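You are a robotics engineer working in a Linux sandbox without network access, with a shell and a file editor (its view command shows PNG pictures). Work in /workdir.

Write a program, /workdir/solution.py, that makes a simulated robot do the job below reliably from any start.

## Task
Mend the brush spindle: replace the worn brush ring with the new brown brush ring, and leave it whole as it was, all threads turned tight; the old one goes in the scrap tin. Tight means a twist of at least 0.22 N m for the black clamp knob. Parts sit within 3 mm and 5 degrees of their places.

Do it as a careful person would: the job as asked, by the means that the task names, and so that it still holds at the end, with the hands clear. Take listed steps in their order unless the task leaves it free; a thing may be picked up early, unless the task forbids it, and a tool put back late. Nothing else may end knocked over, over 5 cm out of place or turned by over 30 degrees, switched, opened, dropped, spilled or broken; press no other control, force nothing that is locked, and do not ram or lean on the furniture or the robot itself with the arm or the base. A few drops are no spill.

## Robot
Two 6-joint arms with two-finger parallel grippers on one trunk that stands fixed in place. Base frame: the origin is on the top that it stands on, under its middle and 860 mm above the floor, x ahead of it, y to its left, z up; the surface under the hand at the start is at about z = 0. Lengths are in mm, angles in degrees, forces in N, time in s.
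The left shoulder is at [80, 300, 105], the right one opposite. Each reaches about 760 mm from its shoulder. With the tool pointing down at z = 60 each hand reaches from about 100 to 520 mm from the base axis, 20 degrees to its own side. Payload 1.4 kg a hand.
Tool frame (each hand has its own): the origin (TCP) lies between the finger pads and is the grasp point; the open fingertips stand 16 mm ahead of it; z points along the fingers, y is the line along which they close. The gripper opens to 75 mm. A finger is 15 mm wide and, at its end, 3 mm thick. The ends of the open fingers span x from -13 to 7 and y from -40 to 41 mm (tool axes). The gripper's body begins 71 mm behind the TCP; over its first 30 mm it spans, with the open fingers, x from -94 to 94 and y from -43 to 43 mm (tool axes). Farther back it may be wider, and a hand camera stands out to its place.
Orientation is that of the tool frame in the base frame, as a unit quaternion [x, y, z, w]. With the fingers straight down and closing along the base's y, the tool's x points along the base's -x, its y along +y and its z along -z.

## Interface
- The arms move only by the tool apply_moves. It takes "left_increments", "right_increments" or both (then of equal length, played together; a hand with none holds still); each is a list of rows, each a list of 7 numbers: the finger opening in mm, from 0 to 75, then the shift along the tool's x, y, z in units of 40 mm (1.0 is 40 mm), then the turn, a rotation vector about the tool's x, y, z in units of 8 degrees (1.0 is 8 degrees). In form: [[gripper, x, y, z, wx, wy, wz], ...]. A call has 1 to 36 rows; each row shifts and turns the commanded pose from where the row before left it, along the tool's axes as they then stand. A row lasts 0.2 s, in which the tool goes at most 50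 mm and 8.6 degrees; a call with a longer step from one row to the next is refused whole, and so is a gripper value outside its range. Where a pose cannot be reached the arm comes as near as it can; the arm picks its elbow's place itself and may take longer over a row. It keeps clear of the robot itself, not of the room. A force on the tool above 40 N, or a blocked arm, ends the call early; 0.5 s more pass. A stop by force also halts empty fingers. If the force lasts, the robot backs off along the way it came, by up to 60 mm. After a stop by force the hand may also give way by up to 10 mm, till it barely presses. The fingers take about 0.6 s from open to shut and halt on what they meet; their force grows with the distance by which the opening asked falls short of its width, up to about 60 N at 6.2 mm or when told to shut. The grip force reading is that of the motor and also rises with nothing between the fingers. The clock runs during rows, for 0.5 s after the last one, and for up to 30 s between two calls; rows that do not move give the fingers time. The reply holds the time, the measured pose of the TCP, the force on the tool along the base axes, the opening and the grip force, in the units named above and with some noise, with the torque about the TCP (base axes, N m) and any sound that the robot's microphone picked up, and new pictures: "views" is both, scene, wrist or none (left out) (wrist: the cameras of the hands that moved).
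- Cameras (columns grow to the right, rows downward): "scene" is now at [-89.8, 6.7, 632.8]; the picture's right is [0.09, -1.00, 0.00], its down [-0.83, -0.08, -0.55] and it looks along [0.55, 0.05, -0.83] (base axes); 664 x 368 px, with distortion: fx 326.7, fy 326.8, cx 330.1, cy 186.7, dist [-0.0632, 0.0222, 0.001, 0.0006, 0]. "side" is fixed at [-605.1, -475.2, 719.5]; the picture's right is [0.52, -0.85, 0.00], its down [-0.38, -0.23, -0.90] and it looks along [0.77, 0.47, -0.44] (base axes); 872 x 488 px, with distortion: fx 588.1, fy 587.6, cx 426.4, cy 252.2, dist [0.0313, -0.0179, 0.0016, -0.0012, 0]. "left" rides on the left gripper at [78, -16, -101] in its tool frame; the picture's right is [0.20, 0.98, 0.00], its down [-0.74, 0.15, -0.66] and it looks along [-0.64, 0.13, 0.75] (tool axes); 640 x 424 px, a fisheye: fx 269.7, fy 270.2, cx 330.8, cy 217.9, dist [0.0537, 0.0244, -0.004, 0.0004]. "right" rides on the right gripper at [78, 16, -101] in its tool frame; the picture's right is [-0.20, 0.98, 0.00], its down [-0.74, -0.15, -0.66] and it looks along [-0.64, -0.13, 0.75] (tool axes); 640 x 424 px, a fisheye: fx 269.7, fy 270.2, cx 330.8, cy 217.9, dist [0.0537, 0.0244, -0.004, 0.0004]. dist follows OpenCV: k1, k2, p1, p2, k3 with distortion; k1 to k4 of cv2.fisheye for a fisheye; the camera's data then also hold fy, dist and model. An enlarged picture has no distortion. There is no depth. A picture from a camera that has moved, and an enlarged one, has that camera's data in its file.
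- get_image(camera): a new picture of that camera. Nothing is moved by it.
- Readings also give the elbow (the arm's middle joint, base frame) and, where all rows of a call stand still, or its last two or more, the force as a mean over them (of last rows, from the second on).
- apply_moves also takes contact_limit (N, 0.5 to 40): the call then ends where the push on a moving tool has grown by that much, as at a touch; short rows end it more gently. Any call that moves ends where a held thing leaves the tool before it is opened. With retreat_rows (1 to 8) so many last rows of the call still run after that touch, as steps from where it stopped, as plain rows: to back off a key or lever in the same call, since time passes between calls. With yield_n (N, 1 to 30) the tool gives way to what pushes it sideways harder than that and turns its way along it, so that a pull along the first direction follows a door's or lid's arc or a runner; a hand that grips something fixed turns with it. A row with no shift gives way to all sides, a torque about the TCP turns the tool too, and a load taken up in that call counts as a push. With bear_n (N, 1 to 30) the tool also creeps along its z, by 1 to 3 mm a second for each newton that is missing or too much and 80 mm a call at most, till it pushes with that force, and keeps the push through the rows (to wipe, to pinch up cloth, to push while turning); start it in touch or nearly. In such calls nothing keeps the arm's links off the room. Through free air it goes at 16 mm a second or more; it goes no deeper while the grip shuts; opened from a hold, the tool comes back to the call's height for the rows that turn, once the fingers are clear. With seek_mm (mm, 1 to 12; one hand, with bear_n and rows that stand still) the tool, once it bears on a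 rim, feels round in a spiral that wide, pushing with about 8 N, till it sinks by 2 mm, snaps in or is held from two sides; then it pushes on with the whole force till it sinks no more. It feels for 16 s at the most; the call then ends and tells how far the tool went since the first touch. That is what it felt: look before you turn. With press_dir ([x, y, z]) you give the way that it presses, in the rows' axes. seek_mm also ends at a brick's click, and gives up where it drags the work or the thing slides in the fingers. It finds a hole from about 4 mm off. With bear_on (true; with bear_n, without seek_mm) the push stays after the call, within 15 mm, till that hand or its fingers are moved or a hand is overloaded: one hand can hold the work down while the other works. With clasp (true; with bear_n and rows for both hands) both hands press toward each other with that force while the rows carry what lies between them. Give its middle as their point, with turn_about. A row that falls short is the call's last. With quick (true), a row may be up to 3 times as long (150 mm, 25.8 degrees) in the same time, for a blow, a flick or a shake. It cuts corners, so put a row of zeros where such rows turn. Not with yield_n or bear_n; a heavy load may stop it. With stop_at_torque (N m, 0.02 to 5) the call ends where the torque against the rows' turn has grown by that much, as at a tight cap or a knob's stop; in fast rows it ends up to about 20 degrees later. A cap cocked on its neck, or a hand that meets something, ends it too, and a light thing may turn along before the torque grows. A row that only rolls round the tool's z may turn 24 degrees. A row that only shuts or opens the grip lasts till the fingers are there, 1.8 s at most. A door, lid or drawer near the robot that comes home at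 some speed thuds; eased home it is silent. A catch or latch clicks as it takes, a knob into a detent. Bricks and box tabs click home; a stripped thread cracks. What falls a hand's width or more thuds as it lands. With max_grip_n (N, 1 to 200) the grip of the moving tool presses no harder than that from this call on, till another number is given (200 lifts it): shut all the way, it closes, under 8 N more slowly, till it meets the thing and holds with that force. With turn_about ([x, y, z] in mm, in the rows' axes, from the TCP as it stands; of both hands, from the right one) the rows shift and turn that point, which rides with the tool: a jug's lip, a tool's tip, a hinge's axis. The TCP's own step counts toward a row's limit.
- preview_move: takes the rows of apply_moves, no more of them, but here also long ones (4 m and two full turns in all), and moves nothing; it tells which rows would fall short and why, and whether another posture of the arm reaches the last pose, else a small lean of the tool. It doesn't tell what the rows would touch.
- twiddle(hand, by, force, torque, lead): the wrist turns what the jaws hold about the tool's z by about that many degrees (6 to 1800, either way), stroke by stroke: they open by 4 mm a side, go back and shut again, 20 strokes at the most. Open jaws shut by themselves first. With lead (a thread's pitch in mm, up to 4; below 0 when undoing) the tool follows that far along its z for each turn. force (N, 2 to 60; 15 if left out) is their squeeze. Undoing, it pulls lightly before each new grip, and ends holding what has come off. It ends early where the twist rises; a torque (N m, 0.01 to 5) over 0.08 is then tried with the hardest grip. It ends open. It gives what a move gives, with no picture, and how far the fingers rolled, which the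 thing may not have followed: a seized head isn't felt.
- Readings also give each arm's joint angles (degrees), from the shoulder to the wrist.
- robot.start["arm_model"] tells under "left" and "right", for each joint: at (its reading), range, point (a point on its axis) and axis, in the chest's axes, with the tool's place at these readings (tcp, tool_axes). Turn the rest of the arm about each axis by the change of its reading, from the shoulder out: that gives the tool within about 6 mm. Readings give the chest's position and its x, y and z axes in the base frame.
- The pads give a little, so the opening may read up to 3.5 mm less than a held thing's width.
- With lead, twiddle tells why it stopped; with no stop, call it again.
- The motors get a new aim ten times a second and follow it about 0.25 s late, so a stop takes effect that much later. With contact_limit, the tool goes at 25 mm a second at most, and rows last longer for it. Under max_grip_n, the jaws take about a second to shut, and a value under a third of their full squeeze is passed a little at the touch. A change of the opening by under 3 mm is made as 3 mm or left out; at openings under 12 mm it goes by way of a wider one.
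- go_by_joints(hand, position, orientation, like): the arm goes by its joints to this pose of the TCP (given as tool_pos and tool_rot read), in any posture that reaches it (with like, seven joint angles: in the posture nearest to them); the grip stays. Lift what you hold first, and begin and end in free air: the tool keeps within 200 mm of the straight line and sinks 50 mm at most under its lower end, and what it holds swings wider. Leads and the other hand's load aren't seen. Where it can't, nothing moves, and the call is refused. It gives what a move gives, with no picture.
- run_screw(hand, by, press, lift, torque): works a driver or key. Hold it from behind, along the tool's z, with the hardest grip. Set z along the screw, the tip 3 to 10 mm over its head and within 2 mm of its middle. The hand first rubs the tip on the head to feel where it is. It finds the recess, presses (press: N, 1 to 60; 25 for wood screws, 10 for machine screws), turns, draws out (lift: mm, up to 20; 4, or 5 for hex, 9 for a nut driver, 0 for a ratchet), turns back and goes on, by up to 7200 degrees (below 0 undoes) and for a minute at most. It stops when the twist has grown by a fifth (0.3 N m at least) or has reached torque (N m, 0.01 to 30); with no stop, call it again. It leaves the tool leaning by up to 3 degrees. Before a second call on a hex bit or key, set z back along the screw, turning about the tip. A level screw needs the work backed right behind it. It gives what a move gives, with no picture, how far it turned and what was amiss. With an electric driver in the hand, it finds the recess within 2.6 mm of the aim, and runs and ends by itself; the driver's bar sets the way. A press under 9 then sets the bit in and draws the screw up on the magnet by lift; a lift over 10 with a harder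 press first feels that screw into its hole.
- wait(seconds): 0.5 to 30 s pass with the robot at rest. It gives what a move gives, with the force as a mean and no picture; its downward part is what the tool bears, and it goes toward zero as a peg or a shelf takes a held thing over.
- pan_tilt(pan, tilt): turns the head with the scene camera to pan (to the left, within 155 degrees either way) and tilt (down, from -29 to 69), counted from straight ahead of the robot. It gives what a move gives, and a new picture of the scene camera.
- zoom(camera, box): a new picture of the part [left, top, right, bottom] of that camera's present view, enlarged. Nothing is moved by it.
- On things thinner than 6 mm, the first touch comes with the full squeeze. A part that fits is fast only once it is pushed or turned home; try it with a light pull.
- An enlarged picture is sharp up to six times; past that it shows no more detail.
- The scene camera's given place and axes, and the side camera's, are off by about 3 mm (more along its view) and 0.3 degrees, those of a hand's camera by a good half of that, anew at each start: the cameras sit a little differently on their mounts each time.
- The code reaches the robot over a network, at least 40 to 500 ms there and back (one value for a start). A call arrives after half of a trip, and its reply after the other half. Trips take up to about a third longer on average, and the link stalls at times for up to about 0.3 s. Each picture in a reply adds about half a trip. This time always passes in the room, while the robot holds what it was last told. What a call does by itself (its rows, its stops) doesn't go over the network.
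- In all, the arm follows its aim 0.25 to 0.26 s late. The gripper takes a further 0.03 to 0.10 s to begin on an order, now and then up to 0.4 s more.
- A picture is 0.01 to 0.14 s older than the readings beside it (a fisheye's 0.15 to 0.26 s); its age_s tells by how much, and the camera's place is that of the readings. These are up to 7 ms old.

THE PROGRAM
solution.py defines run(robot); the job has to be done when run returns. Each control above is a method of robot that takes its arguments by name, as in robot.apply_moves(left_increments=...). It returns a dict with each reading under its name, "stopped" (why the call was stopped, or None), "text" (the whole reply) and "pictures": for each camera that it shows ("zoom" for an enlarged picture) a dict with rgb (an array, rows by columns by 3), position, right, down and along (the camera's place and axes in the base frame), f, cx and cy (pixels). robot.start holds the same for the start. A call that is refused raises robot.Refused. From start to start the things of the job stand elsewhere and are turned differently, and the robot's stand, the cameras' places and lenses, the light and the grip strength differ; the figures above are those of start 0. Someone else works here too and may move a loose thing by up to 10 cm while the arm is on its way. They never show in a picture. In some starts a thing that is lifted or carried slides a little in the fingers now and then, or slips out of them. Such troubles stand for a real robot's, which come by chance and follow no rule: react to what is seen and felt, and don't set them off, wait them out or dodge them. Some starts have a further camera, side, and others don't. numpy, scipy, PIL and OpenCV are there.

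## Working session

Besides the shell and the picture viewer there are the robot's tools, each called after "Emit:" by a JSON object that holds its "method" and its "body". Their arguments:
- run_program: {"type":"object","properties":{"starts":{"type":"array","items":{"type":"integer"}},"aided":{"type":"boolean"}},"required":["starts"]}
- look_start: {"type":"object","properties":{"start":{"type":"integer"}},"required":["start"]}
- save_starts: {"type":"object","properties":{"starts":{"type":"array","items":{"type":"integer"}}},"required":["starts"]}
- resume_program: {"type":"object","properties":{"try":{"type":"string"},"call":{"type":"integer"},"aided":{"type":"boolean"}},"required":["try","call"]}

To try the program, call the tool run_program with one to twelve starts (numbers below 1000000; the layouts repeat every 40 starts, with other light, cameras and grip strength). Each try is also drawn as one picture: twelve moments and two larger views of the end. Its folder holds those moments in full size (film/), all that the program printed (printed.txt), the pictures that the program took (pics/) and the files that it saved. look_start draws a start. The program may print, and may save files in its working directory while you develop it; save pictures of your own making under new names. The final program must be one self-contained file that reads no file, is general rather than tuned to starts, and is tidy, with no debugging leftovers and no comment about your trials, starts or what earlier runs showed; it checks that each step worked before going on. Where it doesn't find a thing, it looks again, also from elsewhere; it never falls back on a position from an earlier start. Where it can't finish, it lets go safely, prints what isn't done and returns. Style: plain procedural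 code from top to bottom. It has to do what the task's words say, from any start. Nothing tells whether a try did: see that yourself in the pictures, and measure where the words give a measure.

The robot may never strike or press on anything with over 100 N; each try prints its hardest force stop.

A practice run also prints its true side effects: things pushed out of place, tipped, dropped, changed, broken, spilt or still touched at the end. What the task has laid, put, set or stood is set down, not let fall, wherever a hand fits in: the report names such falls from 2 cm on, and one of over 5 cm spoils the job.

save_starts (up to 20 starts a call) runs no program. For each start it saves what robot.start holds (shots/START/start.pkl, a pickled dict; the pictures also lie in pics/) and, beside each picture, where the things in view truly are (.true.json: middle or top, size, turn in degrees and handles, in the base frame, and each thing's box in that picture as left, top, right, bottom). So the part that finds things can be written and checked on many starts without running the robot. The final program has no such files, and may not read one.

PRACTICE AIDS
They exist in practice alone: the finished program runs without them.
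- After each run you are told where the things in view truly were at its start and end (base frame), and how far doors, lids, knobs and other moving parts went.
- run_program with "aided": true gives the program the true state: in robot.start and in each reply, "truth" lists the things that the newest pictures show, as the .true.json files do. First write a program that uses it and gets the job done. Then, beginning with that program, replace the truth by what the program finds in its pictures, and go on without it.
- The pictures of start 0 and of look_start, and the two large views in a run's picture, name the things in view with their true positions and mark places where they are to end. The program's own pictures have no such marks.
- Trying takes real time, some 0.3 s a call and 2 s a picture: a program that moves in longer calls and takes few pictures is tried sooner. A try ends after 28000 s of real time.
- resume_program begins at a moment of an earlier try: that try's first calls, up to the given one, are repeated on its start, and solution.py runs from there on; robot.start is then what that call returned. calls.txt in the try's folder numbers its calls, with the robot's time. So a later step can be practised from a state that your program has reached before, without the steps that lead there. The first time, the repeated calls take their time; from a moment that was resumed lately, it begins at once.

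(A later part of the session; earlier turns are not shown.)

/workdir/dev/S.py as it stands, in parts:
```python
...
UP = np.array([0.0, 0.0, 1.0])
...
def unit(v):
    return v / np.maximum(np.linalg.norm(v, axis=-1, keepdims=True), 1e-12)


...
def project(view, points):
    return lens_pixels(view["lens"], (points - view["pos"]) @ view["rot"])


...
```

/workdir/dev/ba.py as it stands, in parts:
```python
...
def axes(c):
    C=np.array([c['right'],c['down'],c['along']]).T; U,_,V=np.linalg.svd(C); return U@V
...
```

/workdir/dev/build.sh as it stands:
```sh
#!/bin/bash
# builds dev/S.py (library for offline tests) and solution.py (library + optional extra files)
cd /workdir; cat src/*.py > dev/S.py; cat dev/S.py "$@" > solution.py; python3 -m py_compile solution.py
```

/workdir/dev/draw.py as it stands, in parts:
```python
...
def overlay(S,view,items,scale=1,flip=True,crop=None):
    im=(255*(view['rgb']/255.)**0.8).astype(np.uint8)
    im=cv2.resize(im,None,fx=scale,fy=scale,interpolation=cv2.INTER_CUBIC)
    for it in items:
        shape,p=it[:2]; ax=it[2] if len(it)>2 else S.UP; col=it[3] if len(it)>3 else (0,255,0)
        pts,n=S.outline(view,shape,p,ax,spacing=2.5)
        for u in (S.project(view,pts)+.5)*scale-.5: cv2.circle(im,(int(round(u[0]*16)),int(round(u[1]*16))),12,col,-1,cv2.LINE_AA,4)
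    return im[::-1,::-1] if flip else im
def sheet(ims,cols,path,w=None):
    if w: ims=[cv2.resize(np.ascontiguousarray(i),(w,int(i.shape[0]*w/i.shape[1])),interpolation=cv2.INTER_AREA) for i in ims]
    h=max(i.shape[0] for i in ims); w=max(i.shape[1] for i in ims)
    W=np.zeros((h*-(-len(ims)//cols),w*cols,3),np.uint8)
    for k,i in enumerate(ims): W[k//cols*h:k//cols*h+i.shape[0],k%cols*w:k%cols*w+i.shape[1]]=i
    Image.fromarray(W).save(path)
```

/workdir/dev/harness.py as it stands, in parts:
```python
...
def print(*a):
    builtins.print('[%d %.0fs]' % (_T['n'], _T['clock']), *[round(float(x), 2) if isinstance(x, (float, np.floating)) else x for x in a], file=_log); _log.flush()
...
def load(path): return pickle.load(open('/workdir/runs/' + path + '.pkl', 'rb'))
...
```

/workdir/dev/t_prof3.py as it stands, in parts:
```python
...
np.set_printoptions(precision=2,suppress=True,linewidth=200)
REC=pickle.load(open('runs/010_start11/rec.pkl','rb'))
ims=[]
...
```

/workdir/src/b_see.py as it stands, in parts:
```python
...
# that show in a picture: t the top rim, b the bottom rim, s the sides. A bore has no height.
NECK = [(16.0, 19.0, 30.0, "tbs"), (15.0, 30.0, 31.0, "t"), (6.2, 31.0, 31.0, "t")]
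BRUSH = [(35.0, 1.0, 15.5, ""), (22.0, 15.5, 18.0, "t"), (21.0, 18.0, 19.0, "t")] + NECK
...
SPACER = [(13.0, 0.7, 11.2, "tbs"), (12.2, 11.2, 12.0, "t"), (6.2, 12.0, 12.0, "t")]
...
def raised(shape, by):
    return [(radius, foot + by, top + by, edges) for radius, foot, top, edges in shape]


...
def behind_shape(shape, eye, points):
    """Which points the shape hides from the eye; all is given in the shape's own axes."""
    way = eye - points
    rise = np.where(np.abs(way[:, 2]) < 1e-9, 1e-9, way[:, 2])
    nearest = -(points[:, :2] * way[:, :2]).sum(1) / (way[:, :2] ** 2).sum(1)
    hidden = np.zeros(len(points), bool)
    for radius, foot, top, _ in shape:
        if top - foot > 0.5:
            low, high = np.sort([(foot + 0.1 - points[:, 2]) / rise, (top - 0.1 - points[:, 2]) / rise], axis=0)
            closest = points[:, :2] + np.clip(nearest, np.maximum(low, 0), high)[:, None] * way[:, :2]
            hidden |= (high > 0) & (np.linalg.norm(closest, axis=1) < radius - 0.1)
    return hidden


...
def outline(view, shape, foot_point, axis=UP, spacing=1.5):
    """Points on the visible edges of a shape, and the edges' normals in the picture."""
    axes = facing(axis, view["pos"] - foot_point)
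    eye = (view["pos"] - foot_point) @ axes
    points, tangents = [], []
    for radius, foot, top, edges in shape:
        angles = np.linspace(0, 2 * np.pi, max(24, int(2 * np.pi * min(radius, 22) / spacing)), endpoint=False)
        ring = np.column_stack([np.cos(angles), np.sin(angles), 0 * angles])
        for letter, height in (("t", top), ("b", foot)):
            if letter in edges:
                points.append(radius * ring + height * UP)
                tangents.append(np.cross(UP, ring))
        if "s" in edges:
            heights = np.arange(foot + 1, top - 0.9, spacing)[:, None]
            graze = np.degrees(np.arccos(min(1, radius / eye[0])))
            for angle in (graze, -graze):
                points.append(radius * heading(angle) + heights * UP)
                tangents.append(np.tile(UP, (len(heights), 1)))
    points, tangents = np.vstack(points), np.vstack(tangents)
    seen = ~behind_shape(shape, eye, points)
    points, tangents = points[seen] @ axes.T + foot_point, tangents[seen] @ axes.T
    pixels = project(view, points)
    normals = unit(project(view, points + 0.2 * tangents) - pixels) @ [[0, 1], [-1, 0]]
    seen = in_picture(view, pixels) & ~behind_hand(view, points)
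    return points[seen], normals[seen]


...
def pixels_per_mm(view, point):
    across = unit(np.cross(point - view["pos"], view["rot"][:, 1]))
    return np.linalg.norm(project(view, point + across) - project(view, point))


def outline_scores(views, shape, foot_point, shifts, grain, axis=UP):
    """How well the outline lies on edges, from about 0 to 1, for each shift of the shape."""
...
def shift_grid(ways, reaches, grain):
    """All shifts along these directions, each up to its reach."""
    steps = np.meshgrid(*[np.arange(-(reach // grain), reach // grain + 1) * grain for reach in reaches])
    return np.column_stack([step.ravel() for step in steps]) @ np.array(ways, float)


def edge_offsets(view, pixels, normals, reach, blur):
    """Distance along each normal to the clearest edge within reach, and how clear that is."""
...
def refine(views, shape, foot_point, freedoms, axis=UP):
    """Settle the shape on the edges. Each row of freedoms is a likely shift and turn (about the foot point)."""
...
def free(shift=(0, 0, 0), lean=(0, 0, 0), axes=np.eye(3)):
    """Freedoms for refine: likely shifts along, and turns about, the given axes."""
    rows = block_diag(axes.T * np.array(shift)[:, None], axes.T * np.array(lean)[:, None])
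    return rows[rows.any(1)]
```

View /workdir/view/a.png

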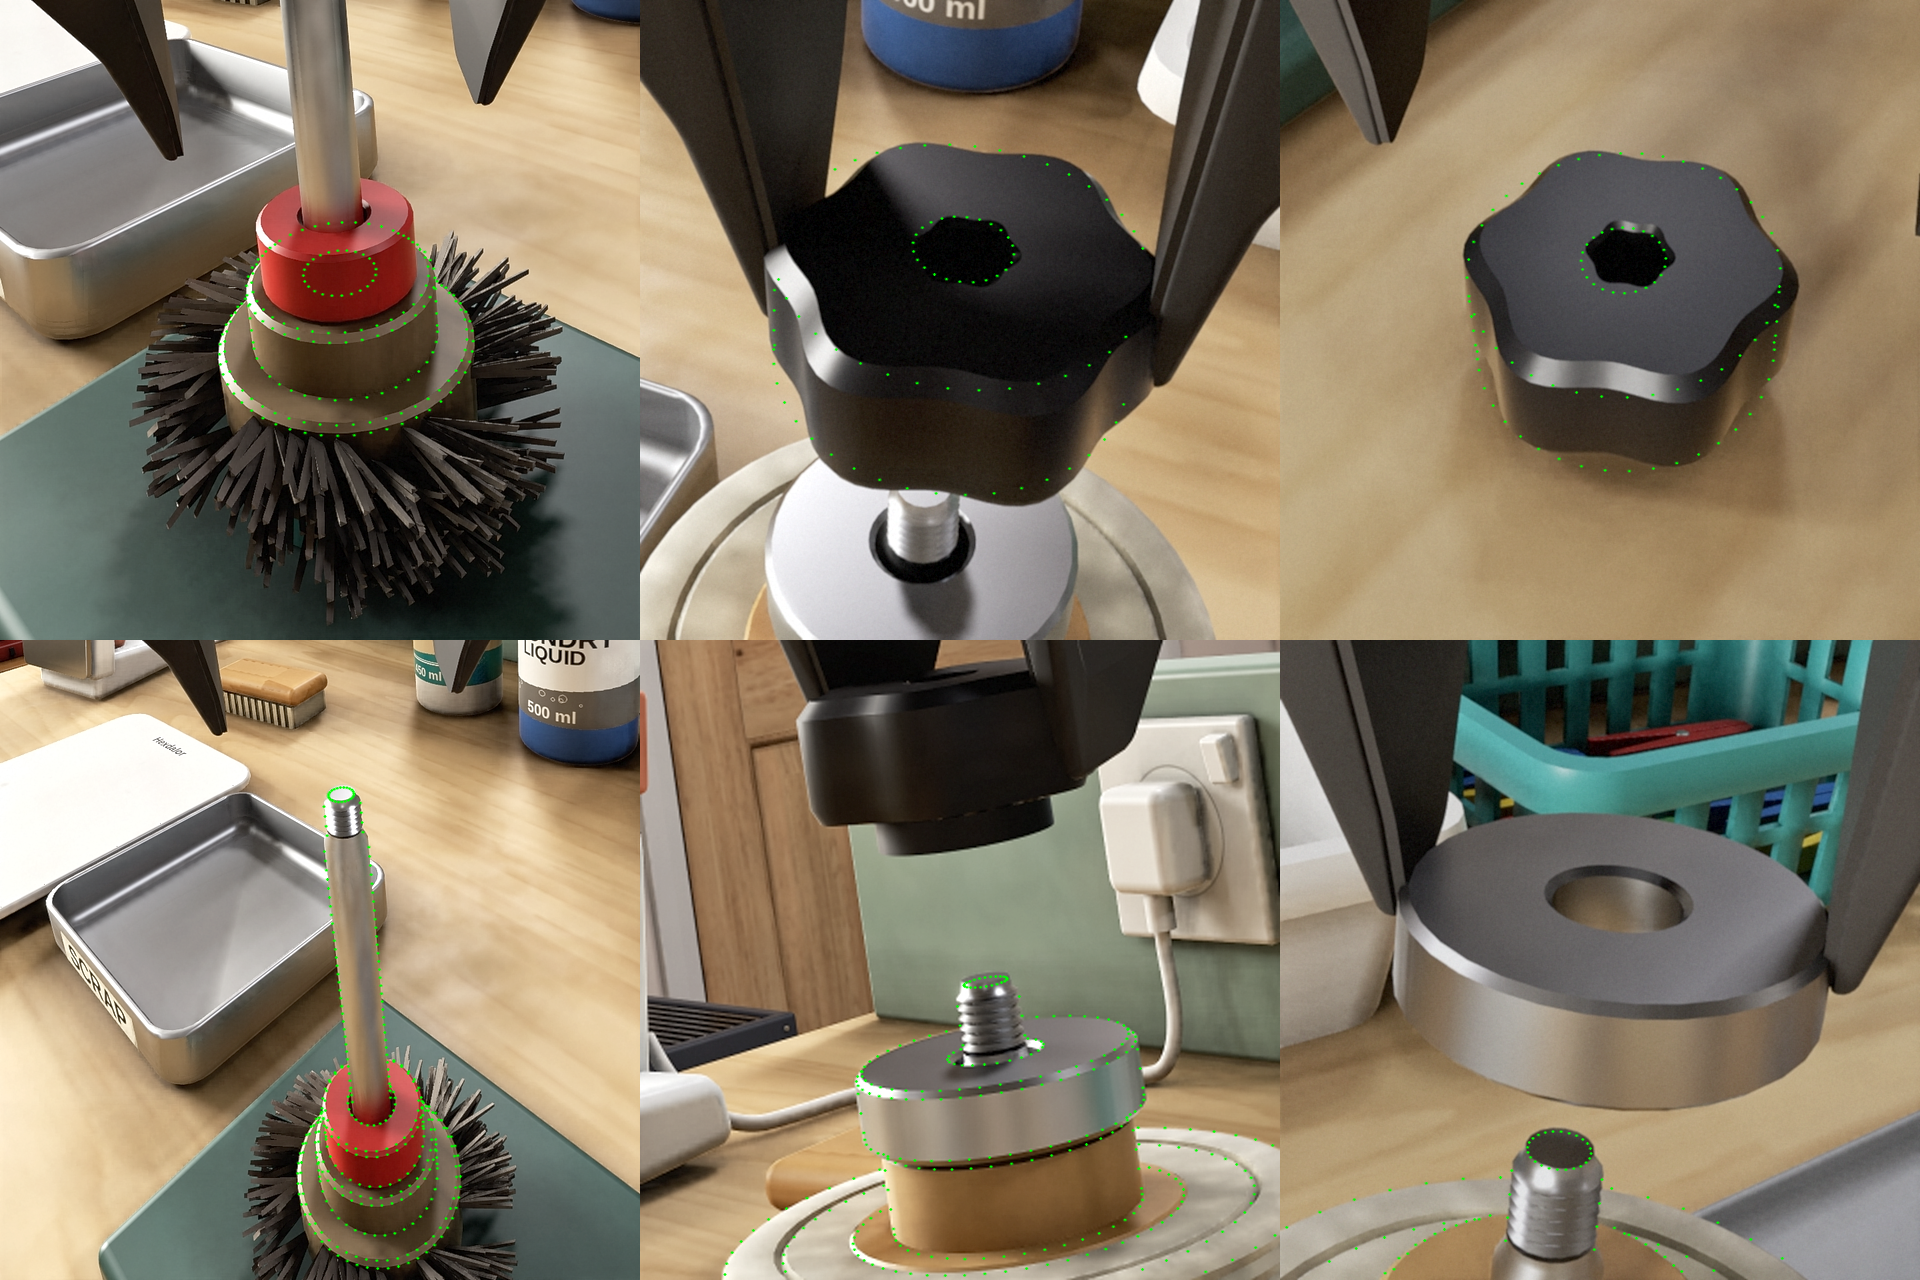

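```bash
cd /workdir && python3 - <<'E'
s=open('src/b_see.py').read()
s=s.replace('''        angles = np.linspace(0, 2 * np.pi, max(24, int(2 * np.pi * min(radius, 22) / spacing)), endpoint=False)
        ring = np.column_stack([np.cos(angles), np.sin(angles), 0 * angles])
        for letter, height in (("t", top), ("b", foot)):
            if letter in edges:
                points.append(radius * ring + height * UP)
                tangents.append(np.cross(UP, ring))
''','''        angles = np.linspace(0, 2 * np.pi, max(16, int(6 * np.min(radius) / spacing)), endpoint=False)
        radii = np.interp(angles + np.arctan2(axes[1, 0], axes[0, 0]), ROUND, radius + 0 * ROUND, period=2 * np.pi)
        rim = radii[:, None] * np.column_stack([np.cos(angles), np.sin(angles), 0 * angles])
        for letter, height in (("t", top), ("b", foot)):
            if letter in edges:
                points.append(rim + height * UP)
                tangents.append(unit(np.roll(rim, -1, 0) - np.roll(rim, 1, 0)))
''')
s=s.replace("np.linalg.norm(closest, axis=1) < radius - 0.1)","np.linalg.norm(closest, axis=1) < np.min(radius) - 0.1)")
s=s.replace("NECK = [","ROUND = np.radians(np.arange(0, 360, 2))\nNECK = [",1)
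open('src/b_see.py','w').write(s)
E
dev/build.sh; cat > dev/t_prof4.py <<'E'
import sys,pickle; sys.path[:0]=['dev']
import S, draw
from S import *
np.set_printoptions(precision=2,suppress=True,linewidth=200)
REC=pickle.load(open('runs/010_start11/rec.pkl','rb'))
def T(r,a,b,c,cz,e='tbs'): return [(r,a,b-cz,e),(r-c,b-cz,b,'t')]
def sharp(v,shape,p,a,w=0.15):
    pts,n=outline(v,shape,p,a,1.0); sc=pixels_per_mm(v,p); o,c=edge_offsets(v,project(v,pts),n,max(0.5*sc,1.5),1.0)
    return (c*np.exp(-(o/(w*sc))**2)).mean()
AX=dict(right=unit(np.array([0.018,-0.009,1.0])),left=unit(np.array([0.005,0.01,1.])))
def opt(f,p,poses,lean=.1,its=4):
    p=np.array(p,float)
    for it in range(its):
        for q in poses: q[1],q[2],s=refine([q[0]],f(p,q[3]),q[1],free((1.5,1.5,1.5),(lean,lean,0)),q[2])
        for j in range(len(p)):
            ds=np.arange(-0.6,0.61,0.1)*(1 if it<2 else .5); sc=[]
            for d in ds:
                pp=p.copy(); pp[j]+=d; sc.append(np.mean([sharp(v,f(pp,x),P,a) for v,P,a,x in poses]))
            p[j]+=ds[np.argmax(sc)]
        print(p,'%.2f'%max(sc))
    for v,P,a,x in poses:
        P2,a2,s=refine([v],f(p,x),P,free((2,2,2),(3,3,0)),a); print('   ',P2,a2[:2]*57.3,'%.2f'%s)
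    return p
ims=[]
f=lambda p,x:[(35,1,15.5,'')]+T(p[0],15,p[1],p[2],p[3],'t')+T(p[4],p[1],31,p[5],p[6])+[(6.2,31,31,'t')]+(raised(SPACER,31) if x else [])
poses=[[REC[i]['zoom'],np.array(P),AX['right'],x] for i,P,x in((21,(293.2,74.8,67.1),1),(22,(293.4,74.3,67.4),1),(35,(292.4,74.8,24.6),1),(32,(199,-111.5,5),0),(28,(293,74.6,67.4),0))]
p=opt(f,[22,19.8,1,1,16,1.1,1.1],poses); ims.append(draw.overlay(S,poses[0][0],[(f(p,1),*poses[0][1:3])],1.4))
def f(p,ph):
    l=1+0.1*p[0]*np.cos(6*(ROUND-np.radians(ph)))
    return [(11,0,6,'bs'),(p[1]*l,p[2],20-p[3],'tb'),((p[1]-p[4])*l,20-p[3],20,'t'),(p[5]*l,20,20,'t')]
p=[0.6,17,7,1.5,1.5,4.5]; poses=[]
for i,z in ((2,178),(3,14),(4,0),(5,0)):
    v=REC[i]['zoom']; P=np.array([*REC[i]['centre'][:2],z]); sh=shift_grid(np.eye(3),(5,5,1),1.0)
    sc=np.array([outline_scores([v],f(p,ph),P,sh,1.0,AX['left']) for ph in range(0,60,2)]); a,b=np.unravel_index(sc.argmax(),sc.shape)
    poses.append([v,P+sh[b],AX['left'],2*a]); print(sc.max(),2*a)
p=opt(f,p,poses,.5); ims.append(draw.overlay(S,poses[2][0],[(f(p,poses[2][3]),*poses[2][1:3])],1.4))
draw.sheet(ims,2,'view/a.png')
E
python3 dev/t_prof4.py
```

```text
[22.  19.9  1.   1.  16.   1.   1.1] 0.68
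[22.  19.9  1.1  1.  16.   1.   1.1] 0.69
[22.   19.9   1.1   1.   16.    1.    1.05] 0.69
[22.   19.95  1.05  1.   16.    1.    1.05] 0.70
    [292.93  74.74  67.33] [ 1.13 -0.65] 0.75
    [292.98  74.17  67.6 ] [ 1.18 -0.54] 0.74
    [292.34  74.75  24.65] [ 1.05 -0.55] 0.76
    [ 198.68 -111.77    5.41] [ 1.16 -0.34] 0.76
    [292.91  74.5   67.62] [ 1.1  -0.43] 0.74
0.638763938720726 44
0.7894817923301695 30
0.7648459856812267 30
0.636525733107929 32
[ 0.7 17.   7.   2.   1.6  4.6] 0.41
[ 0.7 17.   7.   2.1  1.7  4.5] 0.53
[ 0.7  17.    7.1   2.1   1.75  4.5 ] 0.56
[ 0.7  17.    7.15  2.1   1.8   4.5 ] 0.56
    [287.05  70.82 181.06] [-0.8   0.17] 0.67
    [171.85 105.95  16.33] [0.54 0.73] 0.70
    [172.66 107.04   4.2 ] [0.05 0.54] 0.77
    [173.   106.97   6.85] [-1.2   0.17] 0.55
```

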